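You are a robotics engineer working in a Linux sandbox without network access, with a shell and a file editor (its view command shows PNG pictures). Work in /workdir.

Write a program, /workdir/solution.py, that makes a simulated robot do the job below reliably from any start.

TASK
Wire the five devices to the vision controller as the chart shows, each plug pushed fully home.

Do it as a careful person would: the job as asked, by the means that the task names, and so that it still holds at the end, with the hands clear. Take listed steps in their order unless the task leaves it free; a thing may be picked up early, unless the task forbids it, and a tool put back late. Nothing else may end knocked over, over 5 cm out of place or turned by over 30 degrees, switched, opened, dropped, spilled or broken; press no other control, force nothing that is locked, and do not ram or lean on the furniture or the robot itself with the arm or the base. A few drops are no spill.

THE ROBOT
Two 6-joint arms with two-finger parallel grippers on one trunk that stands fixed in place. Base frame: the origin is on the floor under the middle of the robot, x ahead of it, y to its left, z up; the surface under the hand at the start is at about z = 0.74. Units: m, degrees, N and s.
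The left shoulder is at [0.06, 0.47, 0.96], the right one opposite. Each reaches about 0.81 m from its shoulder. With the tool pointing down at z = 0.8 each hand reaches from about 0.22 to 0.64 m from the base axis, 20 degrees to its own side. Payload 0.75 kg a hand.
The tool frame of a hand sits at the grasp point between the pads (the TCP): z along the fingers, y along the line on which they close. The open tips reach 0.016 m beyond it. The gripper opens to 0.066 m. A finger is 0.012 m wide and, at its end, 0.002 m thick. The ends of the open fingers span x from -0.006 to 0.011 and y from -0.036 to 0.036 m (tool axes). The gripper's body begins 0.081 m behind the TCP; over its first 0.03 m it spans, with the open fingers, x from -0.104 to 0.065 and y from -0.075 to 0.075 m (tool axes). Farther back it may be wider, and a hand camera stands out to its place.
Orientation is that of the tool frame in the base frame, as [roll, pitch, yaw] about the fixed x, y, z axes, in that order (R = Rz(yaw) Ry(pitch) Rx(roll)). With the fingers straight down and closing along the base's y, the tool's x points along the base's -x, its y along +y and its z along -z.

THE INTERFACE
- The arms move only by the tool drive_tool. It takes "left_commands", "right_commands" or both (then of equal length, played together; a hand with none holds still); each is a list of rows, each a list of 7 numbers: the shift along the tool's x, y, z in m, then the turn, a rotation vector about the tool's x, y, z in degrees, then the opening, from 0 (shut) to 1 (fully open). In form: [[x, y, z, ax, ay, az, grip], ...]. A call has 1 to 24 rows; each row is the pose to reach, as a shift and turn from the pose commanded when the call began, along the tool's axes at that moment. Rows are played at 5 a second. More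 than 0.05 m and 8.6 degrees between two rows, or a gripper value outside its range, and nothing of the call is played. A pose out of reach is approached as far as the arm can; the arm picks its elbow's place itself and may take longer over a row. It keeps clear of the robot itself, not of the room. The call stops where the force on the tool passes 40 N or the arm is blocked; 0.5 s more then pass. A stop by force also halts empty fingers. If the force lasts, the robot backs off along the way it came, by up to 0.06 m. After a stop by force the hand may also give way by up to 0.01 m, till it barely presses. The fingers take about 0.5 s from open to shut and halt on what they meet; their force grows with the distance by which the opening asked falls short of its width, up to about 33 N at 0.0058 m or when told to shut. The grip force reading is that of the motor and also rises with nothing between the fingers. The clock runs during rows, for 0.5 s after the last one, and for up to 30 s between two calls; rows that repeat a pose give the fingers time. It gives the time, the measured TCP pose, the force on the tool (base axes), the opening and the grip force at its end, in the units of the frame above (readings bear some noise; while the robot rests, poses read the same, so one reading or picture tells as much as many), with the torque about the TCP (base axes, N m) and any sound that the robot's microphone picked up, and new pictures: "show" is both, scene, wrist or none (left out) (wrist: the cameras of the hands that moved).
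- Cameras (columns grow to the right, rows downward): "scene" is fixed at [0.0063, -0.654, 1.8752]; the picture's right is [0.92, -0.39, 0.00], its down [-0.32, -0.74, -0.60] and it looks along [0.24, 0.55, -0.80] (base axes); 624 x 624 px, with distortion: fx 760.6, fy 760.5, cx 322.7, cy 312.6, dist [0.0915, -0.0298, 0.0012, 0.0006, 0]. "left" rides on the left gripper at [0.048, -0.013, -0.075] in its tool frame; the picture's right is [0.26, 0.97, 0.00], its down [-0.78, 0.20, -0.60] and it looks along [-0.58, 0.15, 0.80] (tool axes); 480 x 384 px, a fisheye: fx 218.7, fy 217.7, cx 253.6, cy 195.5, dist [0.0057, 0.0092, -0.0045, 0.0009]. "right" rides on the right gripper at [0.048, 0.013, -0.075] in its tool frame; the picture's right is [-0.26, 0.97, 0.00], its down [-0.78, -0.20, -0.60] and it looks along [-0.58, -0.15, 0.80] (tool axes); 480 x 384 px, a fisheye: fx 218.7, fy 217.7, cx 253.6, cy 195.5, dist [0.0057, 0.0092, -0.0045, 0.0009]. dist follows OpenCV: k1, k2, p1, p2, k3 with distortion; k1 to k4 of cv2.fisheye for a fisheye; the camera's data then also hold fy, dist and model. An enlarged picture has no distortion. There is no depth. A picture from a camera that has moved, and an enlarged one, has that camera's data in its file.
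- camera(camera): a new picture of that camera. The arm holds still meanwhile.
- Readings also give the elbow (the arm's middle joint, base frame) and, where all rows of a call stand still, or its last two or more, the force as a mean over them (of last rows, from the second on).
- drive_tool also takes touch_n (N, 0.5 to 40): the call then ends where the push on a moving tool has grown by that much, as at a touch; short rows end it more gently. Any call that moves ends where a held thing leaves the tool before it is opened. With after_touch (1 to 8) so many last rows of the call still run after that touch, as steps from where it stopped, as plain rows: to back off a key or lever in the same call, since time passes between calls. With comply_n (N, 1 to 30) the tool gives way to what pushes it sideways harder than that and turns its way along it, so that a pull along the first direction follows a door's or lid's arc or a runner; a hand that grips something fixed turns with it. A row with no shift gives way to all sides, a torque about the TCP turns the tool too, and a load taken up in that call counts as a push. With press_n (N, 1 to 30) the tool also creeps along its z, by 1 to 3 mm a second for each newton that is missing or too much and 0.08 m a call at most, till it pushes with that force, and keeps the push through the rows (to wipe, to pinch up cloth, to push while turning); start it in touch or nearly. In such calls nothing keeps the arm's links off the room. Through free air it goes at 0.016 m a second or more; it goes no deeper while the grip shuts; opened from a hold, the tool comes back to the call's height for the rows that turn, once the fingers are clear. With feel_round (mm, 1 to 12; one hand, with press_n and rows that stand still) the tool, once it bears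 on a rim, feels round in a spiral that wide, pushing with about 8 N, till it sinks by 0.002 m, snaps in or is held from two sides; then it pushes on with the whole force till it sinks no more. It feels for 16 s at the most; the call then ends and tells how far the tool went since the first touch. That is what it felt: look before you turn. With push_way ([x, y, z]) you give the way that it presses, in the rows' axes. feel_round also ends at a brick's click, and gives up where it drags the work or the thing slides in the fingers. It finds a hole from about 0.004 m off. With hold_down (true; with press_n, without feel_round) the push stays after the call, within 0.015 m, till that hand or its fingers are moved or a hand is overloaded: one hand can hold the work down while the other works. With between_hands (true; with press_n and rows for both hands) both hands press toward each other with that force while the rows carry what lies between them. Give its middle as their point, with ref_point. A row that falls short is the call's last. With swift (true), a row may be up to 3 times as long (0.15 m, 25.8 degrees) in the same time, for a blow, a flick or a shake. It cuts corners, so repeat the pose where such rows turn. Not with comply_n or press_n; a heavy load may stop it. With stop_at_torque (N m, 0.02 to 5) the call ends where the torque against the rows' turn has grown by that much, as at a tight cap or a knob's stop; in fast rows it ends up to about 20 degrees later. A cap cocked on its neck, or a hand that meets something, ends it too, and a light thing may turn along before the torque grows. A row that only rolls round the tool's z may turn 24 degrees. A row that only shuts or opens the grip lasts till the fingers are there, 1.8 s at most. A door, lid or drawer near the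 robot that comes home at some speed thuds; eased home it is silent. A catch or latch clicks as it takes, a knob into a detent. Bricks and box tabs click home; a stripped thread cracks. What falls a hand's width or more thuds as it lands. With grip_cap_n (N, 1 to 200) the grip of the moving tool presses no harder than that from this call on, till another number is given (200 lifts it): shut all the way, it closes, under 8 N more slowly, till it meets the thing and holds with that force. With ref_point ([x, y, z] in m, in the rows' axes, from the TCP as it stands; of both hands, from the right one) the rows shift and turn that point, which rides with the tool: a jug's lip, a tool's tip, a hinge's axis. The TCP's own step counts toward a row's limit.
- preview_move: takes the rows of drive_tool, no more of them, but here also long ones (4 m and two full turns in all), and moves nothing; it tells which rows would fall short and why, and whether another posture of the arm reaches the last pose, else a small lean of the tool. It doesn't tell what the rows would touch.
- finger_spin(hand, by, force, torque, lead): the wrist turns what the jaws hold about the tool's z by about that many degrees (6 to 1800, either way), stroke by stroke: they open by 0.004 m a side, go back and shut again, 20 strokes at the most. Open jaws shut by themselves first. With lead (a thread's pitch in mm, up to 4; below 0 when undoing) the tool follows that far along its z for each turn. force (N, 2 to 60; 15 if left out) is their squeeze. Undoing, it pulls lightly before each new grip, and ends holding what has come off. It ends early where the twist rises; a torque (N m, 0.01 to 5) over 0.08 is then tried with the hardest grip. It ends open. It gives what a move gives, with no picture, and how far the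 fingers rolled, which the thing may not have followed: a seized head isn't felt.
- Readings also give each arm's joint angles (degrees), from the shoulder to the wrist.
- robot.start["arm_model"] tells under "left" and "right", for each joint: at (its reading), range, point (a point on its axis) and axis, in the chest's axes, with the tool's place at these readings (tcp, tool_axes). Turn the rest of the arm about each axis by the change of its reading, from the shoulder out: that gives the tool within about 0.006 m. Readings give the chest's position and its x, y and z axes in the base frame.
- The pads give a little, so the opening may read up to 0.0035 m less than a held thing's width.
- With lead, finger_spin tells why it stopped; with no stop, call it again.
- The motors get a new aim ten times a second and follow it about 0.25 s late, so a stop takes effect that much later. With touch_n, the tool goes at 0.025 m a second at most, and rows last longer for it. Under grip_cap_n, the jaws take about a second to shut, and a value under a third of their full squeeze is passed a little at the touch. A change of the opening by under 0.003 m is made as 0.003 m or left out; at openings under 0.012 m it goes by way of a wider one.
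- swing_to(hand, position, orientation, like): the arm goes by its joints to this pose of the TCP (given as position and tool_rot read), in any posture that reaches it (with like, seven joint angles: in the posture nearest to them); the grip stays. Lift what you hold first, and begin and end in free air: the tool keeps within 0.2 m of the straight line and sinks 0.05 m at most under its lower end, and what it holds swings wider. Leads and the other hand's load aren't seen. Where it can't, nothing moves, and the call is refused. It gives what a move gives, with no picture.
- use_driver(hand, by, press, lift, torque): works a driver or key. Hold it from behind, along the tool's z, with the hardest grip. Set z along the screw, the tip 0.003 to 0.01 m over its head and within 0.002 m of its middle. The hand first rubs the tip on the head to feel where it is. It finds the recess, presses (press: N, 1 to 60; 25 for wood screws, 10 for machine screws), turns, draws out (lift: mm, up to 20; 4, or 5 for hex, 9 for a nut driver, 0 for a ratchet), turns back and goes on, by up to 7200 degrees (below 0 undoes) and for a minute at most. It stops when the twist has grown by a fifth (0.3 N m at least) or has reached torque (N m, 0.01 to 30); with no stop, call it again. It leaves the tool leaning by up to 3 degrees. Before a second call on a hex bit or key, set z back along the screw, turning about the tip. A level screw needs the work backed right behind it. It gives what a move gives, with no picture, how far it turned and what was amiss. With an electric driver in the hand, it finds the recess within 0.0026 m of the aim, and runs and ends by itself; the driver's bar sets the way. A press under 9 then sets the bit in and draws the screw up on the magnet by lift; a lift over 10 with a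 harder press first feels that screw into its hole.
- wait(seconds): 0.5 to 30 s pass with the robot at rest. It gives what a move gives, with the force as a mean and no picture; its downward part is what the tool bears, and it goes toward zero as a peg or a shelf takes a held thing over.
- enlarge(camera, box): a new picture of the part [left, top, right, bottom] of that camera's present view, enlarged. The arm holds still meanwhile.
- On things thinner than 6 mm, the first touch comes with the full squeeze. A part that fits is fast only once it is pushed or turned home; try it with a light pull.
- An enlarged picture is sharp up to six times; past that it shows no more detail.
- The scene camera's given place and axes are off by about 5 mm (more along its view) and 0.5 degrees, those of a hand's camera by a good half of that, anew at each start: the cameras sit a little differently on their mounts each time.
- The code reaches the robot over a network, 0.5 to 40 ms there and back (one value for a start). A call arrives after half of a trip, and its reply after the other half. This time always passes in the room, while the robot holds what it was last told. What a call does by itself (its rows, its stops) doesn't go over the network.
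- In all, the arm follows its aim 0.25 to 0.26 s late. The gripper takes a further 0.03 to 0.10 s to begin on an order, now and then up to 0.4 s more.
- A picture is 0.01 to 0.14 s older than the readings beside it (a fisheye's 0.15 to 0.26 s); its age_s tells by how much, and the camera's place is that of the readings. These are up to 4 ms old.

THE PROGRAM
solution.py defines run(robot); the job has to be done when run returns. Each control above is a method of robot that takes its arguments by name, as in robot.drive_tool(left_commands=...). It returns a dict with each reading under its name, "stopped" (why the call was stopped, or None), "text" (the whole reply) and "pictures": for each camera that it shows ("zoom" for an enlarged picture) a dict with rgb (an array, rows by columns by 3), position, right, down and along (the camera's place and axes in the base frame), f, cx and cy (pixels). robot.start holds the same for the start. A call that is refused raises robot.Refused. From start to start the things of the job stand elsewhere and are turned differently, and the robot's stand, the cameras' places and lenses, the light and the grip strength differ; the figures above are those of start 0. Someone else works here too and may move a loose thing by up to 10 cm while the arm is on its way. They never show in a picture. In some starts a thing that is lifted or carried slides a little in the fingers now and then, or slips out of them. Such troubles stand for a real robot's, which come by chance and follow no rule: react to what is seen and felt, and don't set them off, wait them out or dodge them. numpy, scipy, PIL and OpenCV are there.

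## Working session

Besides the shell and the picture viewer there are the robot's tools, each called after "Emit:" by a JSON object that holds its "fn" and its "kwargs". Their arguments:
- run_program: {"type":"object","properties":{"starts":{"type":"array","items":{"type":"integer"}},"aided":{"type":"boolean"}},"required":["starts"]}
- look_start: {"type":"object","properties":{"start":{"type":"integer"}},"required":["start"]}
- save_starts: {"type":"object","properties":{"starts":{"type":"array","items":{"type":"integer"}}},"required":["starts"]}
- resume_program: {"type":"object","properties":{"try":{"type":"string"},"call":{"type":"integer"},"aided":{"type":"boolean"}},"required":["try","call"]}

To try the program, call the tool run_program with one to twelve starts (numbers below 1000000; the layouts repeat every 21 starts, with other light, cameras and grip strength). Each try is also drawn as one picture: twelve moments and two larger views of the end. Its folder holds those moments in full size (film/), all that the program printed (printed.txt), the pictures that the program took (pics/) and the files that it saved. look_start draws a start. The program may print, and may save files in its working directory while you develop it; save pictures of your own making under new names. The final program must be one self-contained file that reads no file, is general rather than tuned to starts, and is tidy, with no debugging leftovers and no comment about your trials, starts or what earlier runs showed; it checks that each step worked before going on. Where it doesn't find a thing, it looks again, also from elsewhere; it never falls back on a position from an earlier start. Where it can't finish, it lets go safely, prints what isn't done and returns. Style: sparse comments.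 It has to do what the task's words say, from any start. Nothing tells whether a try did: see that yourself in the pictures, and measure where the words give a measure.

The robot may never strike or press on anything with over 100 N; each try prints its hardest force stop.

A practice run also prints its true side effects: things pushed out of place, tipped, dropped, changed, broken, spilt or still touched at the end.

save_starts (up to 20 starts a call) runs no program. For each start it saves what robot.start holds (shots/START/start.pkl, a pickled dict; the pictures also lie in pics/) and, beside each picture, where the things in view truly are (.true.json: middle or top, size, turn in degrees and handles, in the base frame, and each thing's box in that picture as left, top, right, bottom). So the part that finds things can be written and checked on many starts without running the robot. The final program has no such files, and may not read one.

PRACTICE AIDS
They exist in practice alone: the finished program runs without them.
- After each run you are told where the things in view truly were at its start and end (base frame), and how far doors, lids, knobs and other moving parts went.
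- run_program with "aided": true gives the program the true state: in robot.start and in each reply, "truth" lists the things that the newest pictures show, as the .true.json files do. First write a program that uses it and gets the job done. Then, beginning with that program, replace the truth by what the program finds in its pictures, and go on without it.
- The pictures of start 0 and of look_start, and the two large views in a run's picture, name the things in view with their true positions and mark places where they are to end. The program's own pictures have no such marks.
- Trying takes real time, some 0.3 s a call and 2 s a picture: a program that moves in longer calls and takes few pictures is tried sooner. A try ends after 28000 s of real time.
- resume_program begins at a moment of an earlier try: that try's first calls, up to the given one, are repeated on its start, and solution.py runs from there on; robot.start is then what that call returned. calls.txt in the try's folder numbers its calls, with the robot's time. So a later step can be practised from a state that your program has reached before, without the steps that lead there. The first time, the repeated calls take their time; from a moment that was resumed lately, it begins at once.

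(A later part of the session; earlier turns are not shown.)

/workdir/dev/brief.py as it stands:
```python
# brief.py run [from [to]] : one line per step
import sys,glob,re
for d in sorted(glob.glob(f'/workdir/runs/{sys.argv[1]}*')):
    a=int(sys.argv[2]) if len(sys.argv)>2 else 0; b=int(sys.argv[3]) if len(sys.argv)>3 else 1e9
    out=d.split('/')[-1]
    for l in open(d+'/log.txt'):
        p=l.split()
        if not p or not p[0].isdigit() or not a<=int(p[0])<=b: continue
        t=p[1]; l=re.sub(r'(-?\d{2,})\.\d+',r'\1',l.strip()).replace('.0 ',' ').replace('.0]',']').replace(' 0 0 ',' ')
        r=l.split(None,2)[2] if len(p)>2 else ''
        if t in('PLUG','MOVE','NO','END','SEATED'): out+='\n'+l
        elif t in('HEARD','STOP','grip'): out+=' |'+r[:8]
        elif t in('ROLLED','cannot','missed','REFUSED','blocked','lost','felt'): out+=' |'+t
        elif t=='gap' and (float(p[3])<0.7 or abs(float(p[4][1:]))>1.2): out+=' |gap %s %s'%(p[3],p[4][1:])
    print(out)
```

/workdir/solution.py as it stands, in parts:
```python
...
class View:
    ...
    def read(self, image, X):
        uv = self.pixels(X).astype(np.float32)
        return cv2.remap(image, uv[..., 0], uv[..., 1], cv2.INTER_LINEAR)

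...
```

```bash
cd /workdir && cat src/65_table.py src/60_cell.py
```

```text
# ---------------------------------------------------------------- leads on the table

CORD_RADIUS, CORD_STEP = 2.3 * MM, 5 * MM
CORD_Z = TABLE + CORD_RADIUS
EDGE = 0.17


class View:
    """A hand camera's picture, placed in the room."""

    def __init__(self, arm, pic, rig):
        fix = arm.outlook if arm.parked else np.eye(4)
        self.pic, self.camera, self.rig = pic, fix @ arm.camera, rig
        self.eye, self.back = self.camera[:3, 3], inv(self.camera)
        rows, columns = pic.gray.shape
        ground = self.ground(np.stack(np.meshgrid(np.arange(0, columns, 4), np.arange(0, rows, 4)), -1))
        self.low, self.high = ground.min((0, 1))[:2], ground.max((0, 1))[:2]
        table = (place(inv(rig), ground)[..., 0] < -0.006) & (ground[..., 0] > EDGE)
        table = cv2.resize(table.astype(np.float32), (columns, rows))
        self.open = np.ones((rows, columns), np.float32)
        self.paint(self.open, fix @ arm.pose, fingers(arm.width), 1)
        self.colours = {colour: likeness(pic.rgb, colour, arm.wood).astype(np.float32) for colour in KINDS}
        pale_blue = likeness(pic.rgb, 'pale blue', arm.wood).astype(np.float32) * table
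        self.colours['blue'] = np.maximum(self.colours['blue'], pale_blue)
        fringes = cv2.dilate(np.maximum(self.colours['blue'], self.colours['green']), np.ones((7, 7), np.uint8))
        self.colours['white'] *= table * (1 - fringes)

    def pixels(self, X):
        return self.pic.project(place(self.back, X))

    def ground(self, uv, z=TABLE):
        rays = self.pic.rays(uv) @ self.camera[:3, :3].T
        return self.eye + rays * ((z - self.eye[2]) / np.minimum(rays[..., 2:], -0.2))

    def read(self, image, X):
        uv = self.pixels(X).astype(np.float32)
        return cv2.remap(image, uv[..., 0], uv[..., 1], cv2.INTER_LINEAR)

    def paint(self, image, T, solids, margin):
        for solid in solids:
            if place(self.back @ T, solid)[:, 2].min() > 0.01:
                outline = np.int32(hull(self.pic, self.back @ T, solid)[1])
                cv2.fillConvexPoly(image, outline, 0)
                cv2.polylines(image, [outline], True, 0, 2 * margin + 1)

    def clutter(self, end):
        """How much each pixel looks like a lead, leaving out this plug and its own cord."""
        kind, colours = end.kind, dict(self.colours)
        own, white = colours[kind.colour].copy(), colours['white'].copy()
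        per_mm = self.pic.f[0] * MM / np.linalg.norm(end.plug[:3, 3] - self.eye)
        margin = int(1 + 1.5 * per_mm)
        colours['white'], colours[kind.colour] = white, own
        self.paint(own, end.plug, [kind.body, kind.sleeve, kind.stub, kind.pin], margin)
        self.paint(white, end.plug, [kind.pin], margin)
        for F in end.cord:
            self.paint(own, F, [CORD.body], margin)
        size = 1 + int(1.5 * per_mm)
        return cv2.morphologyEx(np.max(list(colours.values()), 0), cv2.MORPH_OPEN, np.ones((size, size), np.uint8))

    def plugs(self, kind, seats, low=(EDGE, -0.7), high=(0.62, 0.7)):
        """The plugs of this kind that lie on the table: (score, pose), best first."""
        low, high = np.maximum(low, self.low), np.minimum(high, self.high)
        if (high - low).min() < 0.02:
            return []
        z, found, image = TABLE + kind.height / 2, [], self.colours[kind.colour].copy()
        for S in seats:
            self.paint(image, S, [kind.body, kind.sleeve], 3)
        grid = table_grid(low, high, MM, z)
        colour = self.read(image, grid) * (place(inv(self.rig), grid)[..., 0] < 0.005)
        depth = cv2.distanceTransform((colour > 0.5).astype(np.uint8), cv2.DIST_L2, 5) * MM
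        for _ in range(5):
            j, i = np.unravel_index(depth.argmax(), depth.shape)
            if depth[j, i] < 4.6 * MM:
                break
            cv2.circle(depth, (int(i), int(j)), 19, 0, -1)
            near = table_grid(grid[j, i] - 0.056, grid[j, i] + 0.0565, MM, z)
            lies = best_lie(self.read(image, near), near, kind, self.eye)
            top = max(score for score, _ in lies)
            lies = [(score + self.tail(kind, P), P) for score, P in lies if score > top - 0.15]
            score, P = max(lies, key=lambda lie: lie[0])
            if score > 0.5:
                found.append((score, P))
        return distinct(found, kind)

    def tail(self, kind, P):
        """A small bonus for a cord that leaves the plug's rear."""
        fan = table_grid((-0.026, -0.008), (-0.011, 0.0085), 0.002, -0.002) - [kind.length, 0, 0]
        return 0.15 * (self.read(self.colours[kind.colour], place(P, fan)).max(0).mean() - 1)


def look_up(views, images, X, unseen=0.0):
    """Values at these points from the first of the views that shows each."""
    values = np.full(X.shape[:-1], unseen, np.float32)
    for view, image in list(zip(views, images))[::-1]:
        values = np.where(view.read(view.open, X) > 0.9, view.read(image, X), values)
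    return values


def distinct(found, kind):
    found = sorted(found, key=lambda f: -f[0])
    return [f for i, f in enumerate(found) if all(apart(f[1], g[1], kind) > 0.014 for g in found[:i])]


def trace(views, colour, start, angle, length=0.9, beneath=0.0):
    """Frames along a cord from a point and a heading on, for so far beneath other leads; their x points back."""
    turns, ahead = np.arange(-36, 37, 4) * DEG, np.arange(3, 38, 2) * MM
    own, others = [view.colours[colour] for view in views], [np.max(list(view.colours.values()), 0) for view in views]
    points, shown = [np.r_[start[:2], CORD_Z]], 1
    for _ in range(int(length / CORD_STEP)):
        ways = np.c_[np.cos(angle + turns), np.sin(angle + turns), 0 * turns]
        X = points[-1] + ways[:, None] * ahead[:, None]
        seen = look_up(views, own, X)
        score = np.maximum(seen[:, :10].mean(1), 0.6 * seen[:, 9:].mean(1) - 0.5 * turns ** 2)
        hidden = score.max() < 0.25 and (len(points) - shown) * CORD_STEP < beneath
        if hidden:
            score = 0.4 * look_up(views, others, X)[:, :10].mean(1) + score
        score = np.convolve(score, [0.25, 0.5, 0.25], 'same') - 0.25 * turns ** 2
        if score.max() < 0.22:
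            break
        weights = np.maximum(score - score.max() + 0.08, 0) * (np.abs(turns - turns[score.argmax()]) < 17 * DEG)
        angle += weights @ turns / weights.sum()
        points.append(points[-1] + CORD_STEP * np.array([np.cos(angle), np.sin(angle), 0]))
        shown = shown if hidden else len(points)
    ways = [points[max(i - 2, 0)] - points[min(i + 2, shown - 1)] for i in range(shown)]
    return [frame(None, p) @ turn(2, np.arctan2(w[1], w[0])) for p, w in zip(points[1:], ways[1:])]


class End:
    """A loose end of a lead: its plug, or where its cord goes out of sight, and the cord from there on."""

    def __init__(self, kind, views, plug, cord=None):
        self.kind, self.views, self.plug, self.seen = kind, views, plug, cord is None
        if self.seen:
            cord = trace(views, kind.colour, place(plug, [-kind.length - 0.004, 0, 0]), heading(plug) + np.pi, 0.3, 0.1)
        self.cord = cord
        self.images = [view.clutter(self) for view in views]

    def clutter(self, X, unseen=0.0):
        return look_up(self.views, self.images, X, unseen).mean()

    def behind(self, length):
        """The point of the cord that far behind the plug."""
        last = self.cord[:int(length / CORD_STEP)][-1] if self.cord else self.plug
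        return place(last, [min(0, len(self.cord) * CORD_STEP - length), 0, 0])

    def offside(self, other, X):
        """How far the other end lies to the right of this one's cord, were its plug at X."""
        bend = (self.behind(0.22) + other.behind(0.22)) / 2
        return np.cross(other.plug[:3, 3] - bend, unit(X - bend))[2]


# ---------------------------------------------------------------- the work cell

class Cell:
    """Both arms, the rig's place and the calibration that ties them together."""

    def __init__(self, robot):
        self.robot, self.heard = robot, ''
        self.arms = {h: Arm(self, h) for h in HANDS}
        self.views, self.seated = [], {}
        self.rig = shift(0.52, 0, SOCKET_Z)

    def call(self, name, **arguments):
        reply = getattr(self.robot, name)(**arguments)
        self.heard += str(reply.get('heard') or '')
        if reply.get('heard'): log('HEARD', reply['heard'])  #D
        if 'left_position' in reply:
            for arm in self.arms.values():
                arm.note(reply)
        return reply

    def remember(self, arm, camera, info):
        slack = np.linalg.inv(spread(0.8 * MM, 0.2 * DEG))
        weight = np.linalg.inv(np.linalg.inv(info + spread(1, 10)) * 0.15 + slack)
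        self.views.append((arm, arm.q.copy(), camera, inv(arm.mount), np.linalg.cholesky(weight).T))

    def calibrate(self):
        """Fits the rig's place and both arms' joint offsets to all views of the lettering."""
        def rig_at(x):
            return shift(x[0], x[1], SOCKET_Z) @ turn(2, x[2])

        def errors(x):
            rig = rig_at(x)
            return np.array([L @ untwist(inv(rig @ camera) @ arm.model(q, x[3 + 6 * HANDS.index(arm.hand):][:6]) @ inv(back))
                             for arm, q, camera, back, L in self.views])

        usual = np.r_[0.52, np.zeros(14)]
        prior = 1 / np.r_[0.05, 0.1, 3 * DEG, np.tile([1.2, 0.8, 0.8, 3, 3, 3], 2) * DEG] ** 2
        x = np.r_[self.rig[:2, 3], heading(self.rig), *(self.arms[h].offsets for h in HANDS)]
        for i in range(4):
            e = errors(x)
            w = np.repeat(1 / (1 + (e ** 2).sum(1) / 30) if i > 1 else np.ones(len(e)), 6)
            if i in (0, 1):
                J = np.stack([(errors(x + k * 1e-6) - e).ravel() for k in np.eye(15)], 1) / 1e-6
            x -= np.linalg.solve(J.T @ (J * w[:, None]) + np.diag(prior), J.T @ (w * e.ravel()) + prior * (x - usual))
        self.rig = rig_at(x)
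        for i, h in enumerate(HANDS):
            self.arms[h].offsets, self.arms[h].fix = x[3 + 6 * i:][:6], np.eye(4)
        return np.linalg.norm(errors(x), axis=1)

    def room(self, T, width):
        """The hand's least distance from the rig and the plugs in it."""
        plugs = [((-0.038, y - 0.009, -0.006), (0, y + 0.009, 0.006)) for y in self.seated]
        return box_distance(place(inv(self.rig) @ T, hand_points(width)), np.array([*RIG_BOXES, *plugs]))

    def socket(self, y):
        return self.rig @ shift(0, y)

    def reaches(self, arm, T, width, clear=0.004):
        """Whether the hand can stand at T; the robot keeps its own guess of the hand off the platform too."""
        q = arm.posture(T)
        if ease(q) <= 0:
            return False
        X = hand_points(width)
        return (place(T, X)[:, 2].min() > TABLE - 0.004 and place(T, HOUSING)[:, 2].min() > TABLE + 0.01
                and self.room(T, width) > clear
                and box_distance(place(T, X), PLATFORM) > 0.005 + clear
                and box_distance(place(forward(arm.hand, q), X), PLATFORM) > 0.009 + clear)

    def travel(self, arm, T, opening=None, height=0.83, step=0.04):
        """Takes the tool to T over whatever stands between, with the other arm out of the way."""
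        for other in self.arms.values():
            if other is not arm:
                self.park(other)
        return self.carry(arm, T, opening, height, step)

    def carry(self, arm, T, opening, height, step):
        def raised(q, z):
            q = q.copy()
            for _ in range(3):
                tool = arm.model(q)
                q[1] -= max(0, z - tool[2, 3]) / np.linalg.norm((tool[:3, 3] - shoulder(arm.hand))[:2])
            return q

        goal, width = arm.posture(T), max(arm.opening, arm.width, opening or 0)
        if goal is None:
            return False
        for z in height + np.array([0, 0.02, 0.04, 0.07, 0.1, 0.14, 0.18]):
            corners = [raised(arm.q, z), raised(goal, z), goal]
            way = [arm.model(q) for q in sweep(arm.hand, *corners[:2], 0.025)]
            if all(A[2, 3] > height - 0.015 and self.room(A, width) > 0.012
                   and box_distance(place(A, hand_points(width)), PLATFORM) > 0.02 for A in way):
                break
        if arm.adrift:
            arm.follow(corners[:1], hold=0, step=step)
            arm.anchor()
        corners = [q for q, before in zip(corners, [arm.q] + corners) if np.abs(q - before).max() > 0.3 * DEG]
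        return arm.follow(corners or [goal], step=step, opening=opening)

    def park(self, arm):
        """Raises the hand out of the other's way, to where its camera overlooks its half of the table."""
        if not arm.parked:
            s = SIDE[arm.hand]
            arm.fix = np.eye(4)
            T = shift(0.335, 0.22 * s, 1.17) @ tool_axes(0, -15 * DEG * s)
            if not self.carry(arm, T, None, 0.86, 0.048):
                self.carry(arm, T, None, 0.9, 0.048)
            arm.grip(0)
            arm.parked = True

    def find_outlook(self, arm):
        """Corrects the parked camera's pose by the controller's lettering."""
        self.park(arm)
        y = -0.05 * SIDE[arm.hand]
        pics = [arm.look(place(self.rig, [0, v, 0.005]), 80) for v in (0, y)]
        guess = inv(self.rig) @ arm.camera
        start, _, good = search_face(pics[0], guess)
        found = np.concatenate([good, match_face(pics[1:], start, 0.003)]) if len(good) >= 8 else []
        if len(found):
            camera, _, good = solve_face(guess, found, spread(0.002, 1.5 * DEG))
            arm.outlook = self.rig @ camera @ inv(guess) @ inv(self.rig)
            log('outlook', arm.hand, len(found), len(good), inv(guess) @ camera)  #D
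        for pic in pics: show('outlook', pic)  #D

    def sight(self, arm, y, wide=False):
        """Looks at the lettering round y on the rig and adds the view to the calibration."""
        pics = [arm.look(place(self.rig, [0, y, 0.005]), 200)]
        guess = inv(self.rig) @ arm.camera
        camera, info, good = fit_face(pics, guess, spread(0.02, 0.1), (0.008, 0.003, 0.0012))
        if wide or len(good) < 8:
            camera, info, good = max((camera, info, good), search_face(pics[0], guess), key=lambda f: len(f[2]))
            camera, info, good = fit_face(pics, camera, spread(0.02, 0.1), (0.002, 0.0012))
        log('sight', arm.hand, y, len(good), inv(guess) @ camera)  #D
        if len(good) < (16 if wide else 7):
            return False
        self.remember(arm, camera, info)
        self.calibrate()
        return True

    def set_up(self):
        """Finds each camera's place on its hand, the rig's place and the arms' offsets."""
        for arm in self.arms.values():
            arm.find_mount(arm.lens)
            for x, y in ((0.36, 0.36), (0.3, 0.45), (0.4, 0.25)):
                self.carry(arm, shift(x, y * SIDE[arm.hand], 0.98) @ tool_axes(-15 * DEG), 0.066, 0.95, 0.048)
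                if arm.find_mount(arm.look(arm.pose[:3, 3], 200)) > 0.75:
                    break
        if not all(self.survey_rig(arm) for arm in self.arms.values()):
            return False
        for arm in self.arms.values():
            self.find_outlook(arm)
        return True

    def survey_rig(self, arm):
        s = SIDE[arm.hand]
        for x, y, z in ((0.38, 0.06, 0.9), (0.4, -0.02, 0.89), (0.38, 0.12, 0.89), (0.42, 0.04, 0.87)):
            self.travel(arm, shift(x, y * s, z) @ tool_axes(55 * DEG, -15 * DEG * s), step=0.048)
            if self.sight(arm, np.clip(-self.rig[1, 3], -0.06, 0.06), wide=True):
                break
        else:
            return False
        for y, aside, pitch, yaw in ((0.066, 0.0, 30, 0), (0.11, -0.05, 25, 35), (0.19, 0.08, 20, -40), (0.3, 0.0, 20, 0)):
            T = self.rig @ shift(-0.08, (y + aside) * s, 0.06) @ tool_axes(pitch * DEG, yaw * DEG * s)
            if self.reaches(arm, T, 0.066) and self.travel(arm, T):
                self.sight(arm, min((v for _, v in LABELS), key=lambda v: abs(v - y * s)))
        log('rig', lie(self.rig), [a.offsets / DEG for a in self.arms.values()], self.calibrate())  #D
        return True
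```

```bash
cd /workdir && cat src/50_arm.py src/40_space.py build.py dev/hook.py dev/full.py
```

```text
# ---------------------------------------------------------------- the arms

STIFFNESS = np.array([60.0, 265, 280, 75, 190, 30])


def jacobian(hand, q, point):
    """How a point of the tool moves with each joint."""
    return np.array([place(forward(hand, q + k * 1e-6), point) - place(forward(hand, q), point) for k in np.eye(6)]).T / 1e-6


def trail(hand, q, way):
    """How far the joints rest behind their command after going that way: sag, and friction that grows with the load."""
    elbow, wrist, tool = links(hand, q)
    outward = turn(2, q[0])[:3, 0]
    moment = np.cross(place(tool, [0, 0, -0.106]) - wrist[:3, 3], [0, 0, -1])
    at_elbow = moment @ elbow[:3, 1] + 1.22 * (wrist - elbow)[:3, 3] @ outward
    at_shoulder = at_elbow + 1.85 * (elbow[:3, 3] - shoulder(hand)) @ outward
    load = np.array([0, at_shoulder, at_elbow, moment @ wrist[:3, 2], moment @ wrist[:3, 1], 0])
    friction = np.array([0.106, 0.122, 0.305, 0.092, 0.145, 0.16]) + np.abs(load) * [0, 0.97, 0.19, 0, 0, 0]
    return (way * friction - load * [0, 1.55, 1.3, 5.0, 2.9, 0]) * DEG


def sweep(hand, q0, q1, step):
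    """Postures from q0 to q1, no farther apart than a row may be."""
    n = int(np.abs(q1 - q0).max() / (7 * DEG)) + 1
    while True:
        path = [q0 + (q1 - q0) * i / n for i in range(n + 1)]
        poses = [forward(hand, q) for q in path]
        d = np.array([untwist(inv(A) @ B) for A, B in zip(poses, poses[1:])])
        over = max(np.linalg.norm(d[:, :3], axis=1).max() / step, np.linalg.norm(d[:, 3:], axis=1).max() / (7 * DEG))
        if over <= 1:
            return path[1:]
        n = int(n * over) + 1


class Arm:
    """One arm. Poses are those of the true tool; the readings differ from them by calibrated joint offsets."""

    def __init__(self, cell, hand):
        self.cell, self.hand = cell, hand
        self.offsets, self.bias, self.fix, self.outlook = np.zeros(6), np.zeros(6), np.eye(4), np.eye(4)
        start = cell.robot.start
        self.note(start)
        self.command, self.opening, self.adrift, self.parked = self.read, self.width, True, False
        self.lens = Picture(start['pictures'][hand])
        self.mount = self.rated_mount = inv(self.read) @ self.lens.pose
        self.wood = np.array([200.0, 165, 125])

    def note(self, reply):
        h = self.hand
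        self.width, self.force = reply[h + '_width'], np.array(reply[h + '_contact_force'])
        self.q = np.radians(np.delete(reply[h + '_joint angles'], 2)) * np.where([1, 0, 0, 1, 0, 1], -SIDE[h], 1)
        self.reading(frame(Rotation.from_euler('xyz', reply[h + '_tool_rot'], degrees=True).as_matrix(), reply[h + '_position']))

    def reading(self, T):
        self.read, q = T, joints(self.hand, T)
        if q is not None and np.abs(q - self.q).max() < 5 * DEG:
            self.q = q

    def model(self, q, offsets=None):
        return forward(self.hand, q + (self.offsets if offsets is None else offsets))

    @property
    def pose(self):
        return self.fix @ self.model(self.q)

    @property
    def camera(self):
        return self.pose @ self.mount

    def posture(self, T):
        """The readings at which the true tool is at T."""
        q = joints(self.hand, inv(self.fix) @ T)
        return None if q is None else q - self.offsets

    def play(self, poses, opening=None, **options):
        self.opening = self.opening if opening is None else opening
        self.parked, grip = False, float(np.clip(self.opening / 0.066, 0, 1))
        for i in range(0, len(poses), 24):
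            steps = [untwist(inv(self.command) @ T) * np.repeat([1, 1 / DEG], 3) for T in poses[i:i + 24]]
            reply = self.cell.call('drive_tool', **{self.hand + '_commands': [[*map(float, s), grip] for s in steps]}, **options)
            self.command = poses[i:i + 24][-1]
            if reply['stopped'] or any('out of reach' in key for key in reply):
                log('STOP', self.hand, reply['stopped'], [(k, v) for k, v in reply.items() if 'out of reach' in k])  #D
                self.drift()
                return False
        return True

    def drift(self):
        """After a stop the command is only known to be one at which the arm rests where it is."""
        self.command, self.adrift = forward(self.hand, self.q + trail(self.hand, self.q, 0)), True

    def follow(self, postures, hold=1, step=0.03, torque=0.0, way=None, learn=0.6, **options):
        """Goes through the postures, commanded ahead by what the joints trail and by what a load bends them."""
        start = joints(self.hand, self.command)
        corners, last = [self.q if start is None else start], self.q
        self.bias = self.bias * min(1, np.exp(0.2 - np.abs(postures[-1] - last).max() / (15 * DEG)))
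        for q in postures:
            going = np.clip((q - last) / (0.03 * DEG), -1, 1) if way is None else way
            corners.append(q + self.bias + trail(self.hand, q, going) + torque / STIFFNESS)
            last = q
        path = [q for a, b in zip(corners, corners[1:]) for q in sweep(self.hand, a, b, step)]
        done = self.play([forward(self.hand, q) for q in path + path[-1:] * hold], **options)
        if done and np.linalg.norm((self.read - forward(self.hand, last))[:3, 3]) < 8 * MM:
            self.bias = np.clip(self.bias + learn * (last - self.q), -DEG, DEG)
        return done

    def run_up(self, start, T):
        """Comes to T from about start with every joint running one way, so that friction acts alike each time."""
        first, goal = self.posture(start), self.posture(T)
        if first is None or goal is None:
            return None
        way = np.where(goal < first, -1, 1)
        first = goal - way * np.maximum(np.abs(goal - first), 0.5 * DEG)
        self.follow([first, first, goal], step=0.006, learn=0.9)
        return way

    def move(self, *poses, **options):
        postures = [self.posture(T) for T in poses]
        return all(q is not None for q in postures) and self.follow(postures, **options)

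    def grip(self, opening, rows=1):
        return self.play([self.command] * rows, opening)

    def anchor(self):
        """Sets the command outright, since a stop leaves it unknown."""
        q = joints(self.hand, self.command)
        if self.adrift and q is not None:
            angles = Rotation.from_matrix(self.command[:3, :3]).as_euler('xyz', degrees=True)
            like = np.insert(np.degrees(q) * np.where([1, 0, 0, 1, 0, 1], -SIDE[self.hand], 1), 2, 0)
            try:
                self.cell.call('swing_to', hand=self.hand, position=self.command[:3, 3].tolist(),
                               orientation=angles.tolist(), like=like.tolist())
                self.adrift = False
            except self.cell.robot.Refused:
                log('REFUSED swing')  #D
                pass

    def look(self, at=None, size=120):
        """The whole fisheye picture, or an enlarged one round a point of the room."""
        if at is None:
            pic = Picture(self.cell.call('camera', camera=self.hand)['pictures'][self.hand])
        else:
            middle, size = self.lens.project(place(inv(self.camera), at)), np.array(size)
            corner = np.clip(middle - size / 2, 0, np.array(self.lens.gray.shape[::-1]) - size).astype(int)
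            box = [int(v) for v in (*corner, *(corner + size))]
            pic = Picture(self.cell.call('enlarge', camera=self.hand, box=box)['pictures']['zoom'])
        self.reading(pic.pose @ inv(self.rated_mount))
        return pic

    def finger_covers(self, pic):
        return [hull(pic, inv(self.mount), finger)[1] for finger in fingers(self.width)]

    def find_mount(self, pic):
        """Where the camera sits on the hand, from the fingertips' outline against the table."""
        def outline(T):
            X, uv, normal, part = silhouette(pic, T, fingers(self.width), spacing=4 if pic.fisheye else 8)
            keep = X[:, 2] > -0.022
            return X[keep], uv[keep], normal[keep], part[keep]

        self.wood = wood_colour(pic, self.wood)
        best = 0, None
        for guess in (self.mount, self.rated_mount):
            T, _, share = fit_outline(pic, inv(guess), spread(0.004, 0.3 * DEG), outline, lambda v: likeness(v, 'dark', self.wood),
                                      (12, 8, 5, 3, 3) if pic.fisheye else (24, 16, 8, 4, 3))
            best = max(best, (share, inv(T)), key=lambda b: b[0])
        if best[0] > 0.5:
            self.mount = best[1]
        log('mount', self.hand, best[0], inv(self.rated_mount) @ self.mount, self.wood)  #D
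        return best[0]


def wood_colour(pic, default):
    r, g, b = pic.rgb[::4, ::4].reshape(-1, 3).T.astype(float)
    wood = (r > 90) & (r > 1.05 * g) & (r < 1.45 * g) & (g > 1.05 * b) & (g < 1.7 * b)
    return np.median([r[wood], g[wood], b[wood]], axis=1) if wood.mean() > 0.08 else default


# ---------------------------------------------------------------- the hand's shape and the room it has

def fingers(width):
    one = np.array([[7.7, 0, 16.2], [7.7, 2, 16.2], [-2.1, 0, 15.8], [-2.1, 2, 15.8], [17.7, 4.4, -30], [17.7, 19.7, -30],
                    [-18.2, 4.4, -30], [-18.2, 18, -30]]) * MM + [0, width / 2 + 0.1 * MM, 0]
    return [one, one * [1, -1, 1]]


PAD = np.array([0.003, 0, 0.012])


def box_skin(low, high, step=12):
    axes = [np.linspace(a, b, int((b - a) / step) + 2) for a, b in zip(low, high)]
    X = np.stack(np.meshgrid(*axes), -1).reshape(-1, 3)
    return X[((X == low) | (X == high)).sum(1) >= 2] * MM


HOUSING = np.concatenate([box_skin(*b) for b in (
    ((-40, -75, -100), (27, 75, -75)), ((-122, -22, -137), (-68, 22, -93)), ((37, -25, -93), (60, 25, -70)),
    ((-45, -30, -135), (20, 30, -100)), ((-35, -35, -235), (35, 35, -135)))])
FINGER = np.concatenate([box_skin((-31, 4, -75), (26, 30, -46))] +
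                        [fingers(0)[0][:4] * (1 - t) + fingers(0)[0][4:] * t for t in np.linspace(0, 1.3, 7)])
# boxes in the rig frame, mm
RIG_BOXES = np.array([
    ((0, -132, -45), (108, 132, 43)), ((0, -223, -45), (54, -167, 32)), ((0, -381, -45), (59, -279, 31)),
    ((47, -418, 24), (88, -242, 83)), ((59, -418, 83), (88, -242, 112)), ((66, -418, 112), (88, -242, 137)),
    ((0, 350, -45), (49, 400, 31)), ((8, 358, 31), (41, 392, 68)), ((0, 242, -45), (73, 318, 44)),
    ((0, 166, -45), (44, 210, 31)), ((12, 164, 31), (29, 212, 74)), ((-4, -440, -45), (117, 430, -37)),
    ((127, -342, -45), (391, 342, 293))]) * MM
PLATFORM = np.array([((-1, -1, 0.768), (0.175, 1, 0.833))])


def hand_points(width):
    one = FINGER + [0, width / 2, 0]
    return np.concatenate([HOUSING, one, one * [1, -1, 1]])


def box_distance(X, boxes):
    d = np.maximum(boxes[:, 0] - X[:, None], X[:, None] - boxes[:, 1])
    return (np.linalg.norm(np.maximum(d, 0), axis=-1) + np.minimum(d.max(-1), 0)).min()


def ease(q):
    """How far a posture is from the joints' limits and from the stretched elbow and wrist, in radians."""
    if q is None:
        return -1.0
    low, high = np.array([-170, -95, 32, -160, 8, -170]) * DEG, np.array([170, 69, 172, 160, 124, 170]) * DEG
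    return np.minimum(q - low, high - q).min()
import glob,sys,re
parts=sorted(glob.glob('/workdir/src/[0-9]*.py'))
s=''.join(open(p).read() for p in parts)
hook=open('/workdir/dev/hook.py').read()
open('/workdir/dev/sol.py','w').write(s+hook)
if len(sys.argv)>1:
    if sys.argv[1]=='final':
        s=''.join(l for l in s.splitlines(True) if not l.rstrip().endswith('#D'))
    else:
        s+=hook+open(sys.argv[1]).read()
    open('/workdir/solution.py','w').write(s)


# ---- development hooks
import sys,os,pickle,time
sys.path.insert(0,'/workdir/dev')
from rec import Rec
np.set_printoptions(precision=2,suppress=True,linewidth=200)
U=np.repeat([1000,1/DEG],3)
REC=[None]
def ncall(): return REC[0].n if REC[0] else 0
def fmt(v):
    if isinstance(v,np.ndarray) and v.shape==(4,4): v=untwist(v)*U
    if isinstance(v,np.ndarray): return '['+' '.join('%.1f'%x for x in v.ravel())+']'
    return '%.3g'%v if isinstance(v,(float,np.floating)) else str(v)
def log(*a):
    if REC[0] is None: print(*map(fmt,a)); return
    with open('log.txt','a') as f: print('%d'%ncall(),*map(fmt,a),file=f)
def lie(P):
    return np.r_[P[:3,3]*1000,Rotation.from_matrix(P[:3,:3]).as_euler('xyz',degrees=True)]
def show_table(job,views,ends):
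    grid=table_grid((0.15,-0.5),(0.56,0.5),MM,CORD_Z); im=np.zeros(grid.shape,np.uint8)
    for v in views[::-1]:
        ok=(v.read(v.open,grid)>0.9)&((grid[...,1]*v.eye[1]>0)|(im.sum(-1)==0)); im[ok]=v.read(v.pic.rgb,grid)[ok]
    px=lambda X:np.int32((np.asarray(X)[...,:2]-[0.15,-0.5])*1000)
    for e in ends:
        for F in e.cord[::2]: cv2.circle(im,tuple(map(int,px(F[:3,3]))),1,(0,0,0),-1)
        if e.seen: cv2.polylines(im,[cv2.convexHull(px(place(e.plug,S))) for S in (e.kind.body,e.kind.pin)],True,(255,0,255),1)
        else: cv2.circle(im,tuple(map(int,px(e.plug[:3,3]))),8,(255,0,255),1)
    im=np.ascontiguousarray(im.transpose(1,0,2)[::-1,::-1,::-1])
    cv2.imwrite('t%04d.jpg'%ncall() if REC[0] else '/workdir/view/t.jpg',im,[1,90])
def keep(tag,arm,pic,kind,P):
    if REC[0] is None: return
    with open('k%04d_%s_%s.pkl'%(ncall(),tag,kind.colour),'wb') as f: Pk(f).dump((pic,arm.camera,arm.wood,arm.finger_covers(pic),P))
def show(tag,pic,*items,mask=None):
    if REC[0] is None: return
    im=pic.rgb.copy()
    if mask is not None: im[(mask>0.5)&(np.indices(mask.shape).sum(0)%4==0)]=(255,0,255)
    for k,(T,solids) in enumerate(items):
        for S in solids:
            cv2.polylines(im,[np.int32(hull(pic,T,S)[1]*16)],True,[(255,0,255),(0,255,255),(255,255,0)][k%3],1,cv2.LINE_AA,4)
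    cv2.imwrite('d%04d_%s.jpg'%(ncall(),tag),im[::-1,::-1,::-1],[1,92])
def show_plug(arm,pic,kind,P):
    show(kind.colour,pic,(inv(arm.camera)@P,[kind.body,kind.sleeve,kind.pin]),(inv(arm.mount),fingers(arm.width)))
class Pk(pickle.Pickler):
    def persistent_id(s,o):
        if isinstance(o,Rec): return 'robot'
        if isinstance(o,Kind): return o.colour
        if o is CORD: return 'cord'
    def reducer_override(s,o):
        if type(o).__name__ in globals() and globals()[type(o).__name__] is type(o) and not isinstance(o,(Rec,Kind)) and hasattr(o,'__dict__') and type(o).__module__==__name__:
            d=o.__dict__
            if isinstance(o,Picture): d={**d,'gray':None}
            return mk,(type(o).__name__,),d
        return NotImplemented
import hookhelp
mk=hookhelp.mk; hookhelp.G=globals()
def checkpoint(obj,tag=''):
    if REC[0] is None: return
    with open('ck%04d.pkl'%ncall(),'wb') as f: Pk(f).dump(obj)
    log('CHECKPOINT',tag)
def restore(robot,path):
    class Up(pickle.Unpickler):
        def persistent_load(s,k): return robot if k=='robot' else CORD if k=='cord' else KINDS[k]
    hookhelp.made.clear(); o=Up(open(path,'rb')).load()
    for p in hookhelp.made:
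        if isinstance(p,Picture): p.gray=p.rgb.astype(np.float32).mean(2)
    if robot is not None: robot.n=int(path[-8:-4])
    return o
def record(robot):
    REC[0]=Rec(robot); return REC[0]


main=run
def run(robot):
    robot=record(robot); t=time.time()
    try: main(robot)
    finally:
        robot.save(); log('END real',time.time()-t,'cpu',time.process_time())
```

```bash
cd /workdir && sed -i "s/'blocked','lost','felt'/'blocked','lost','felt','gone','rolling'/" dev/brief.py && python3 build.py dev/full.py && python3 -c "import ast;ast.parse(open('solution.py').read())"
```

```text
(no output)
```

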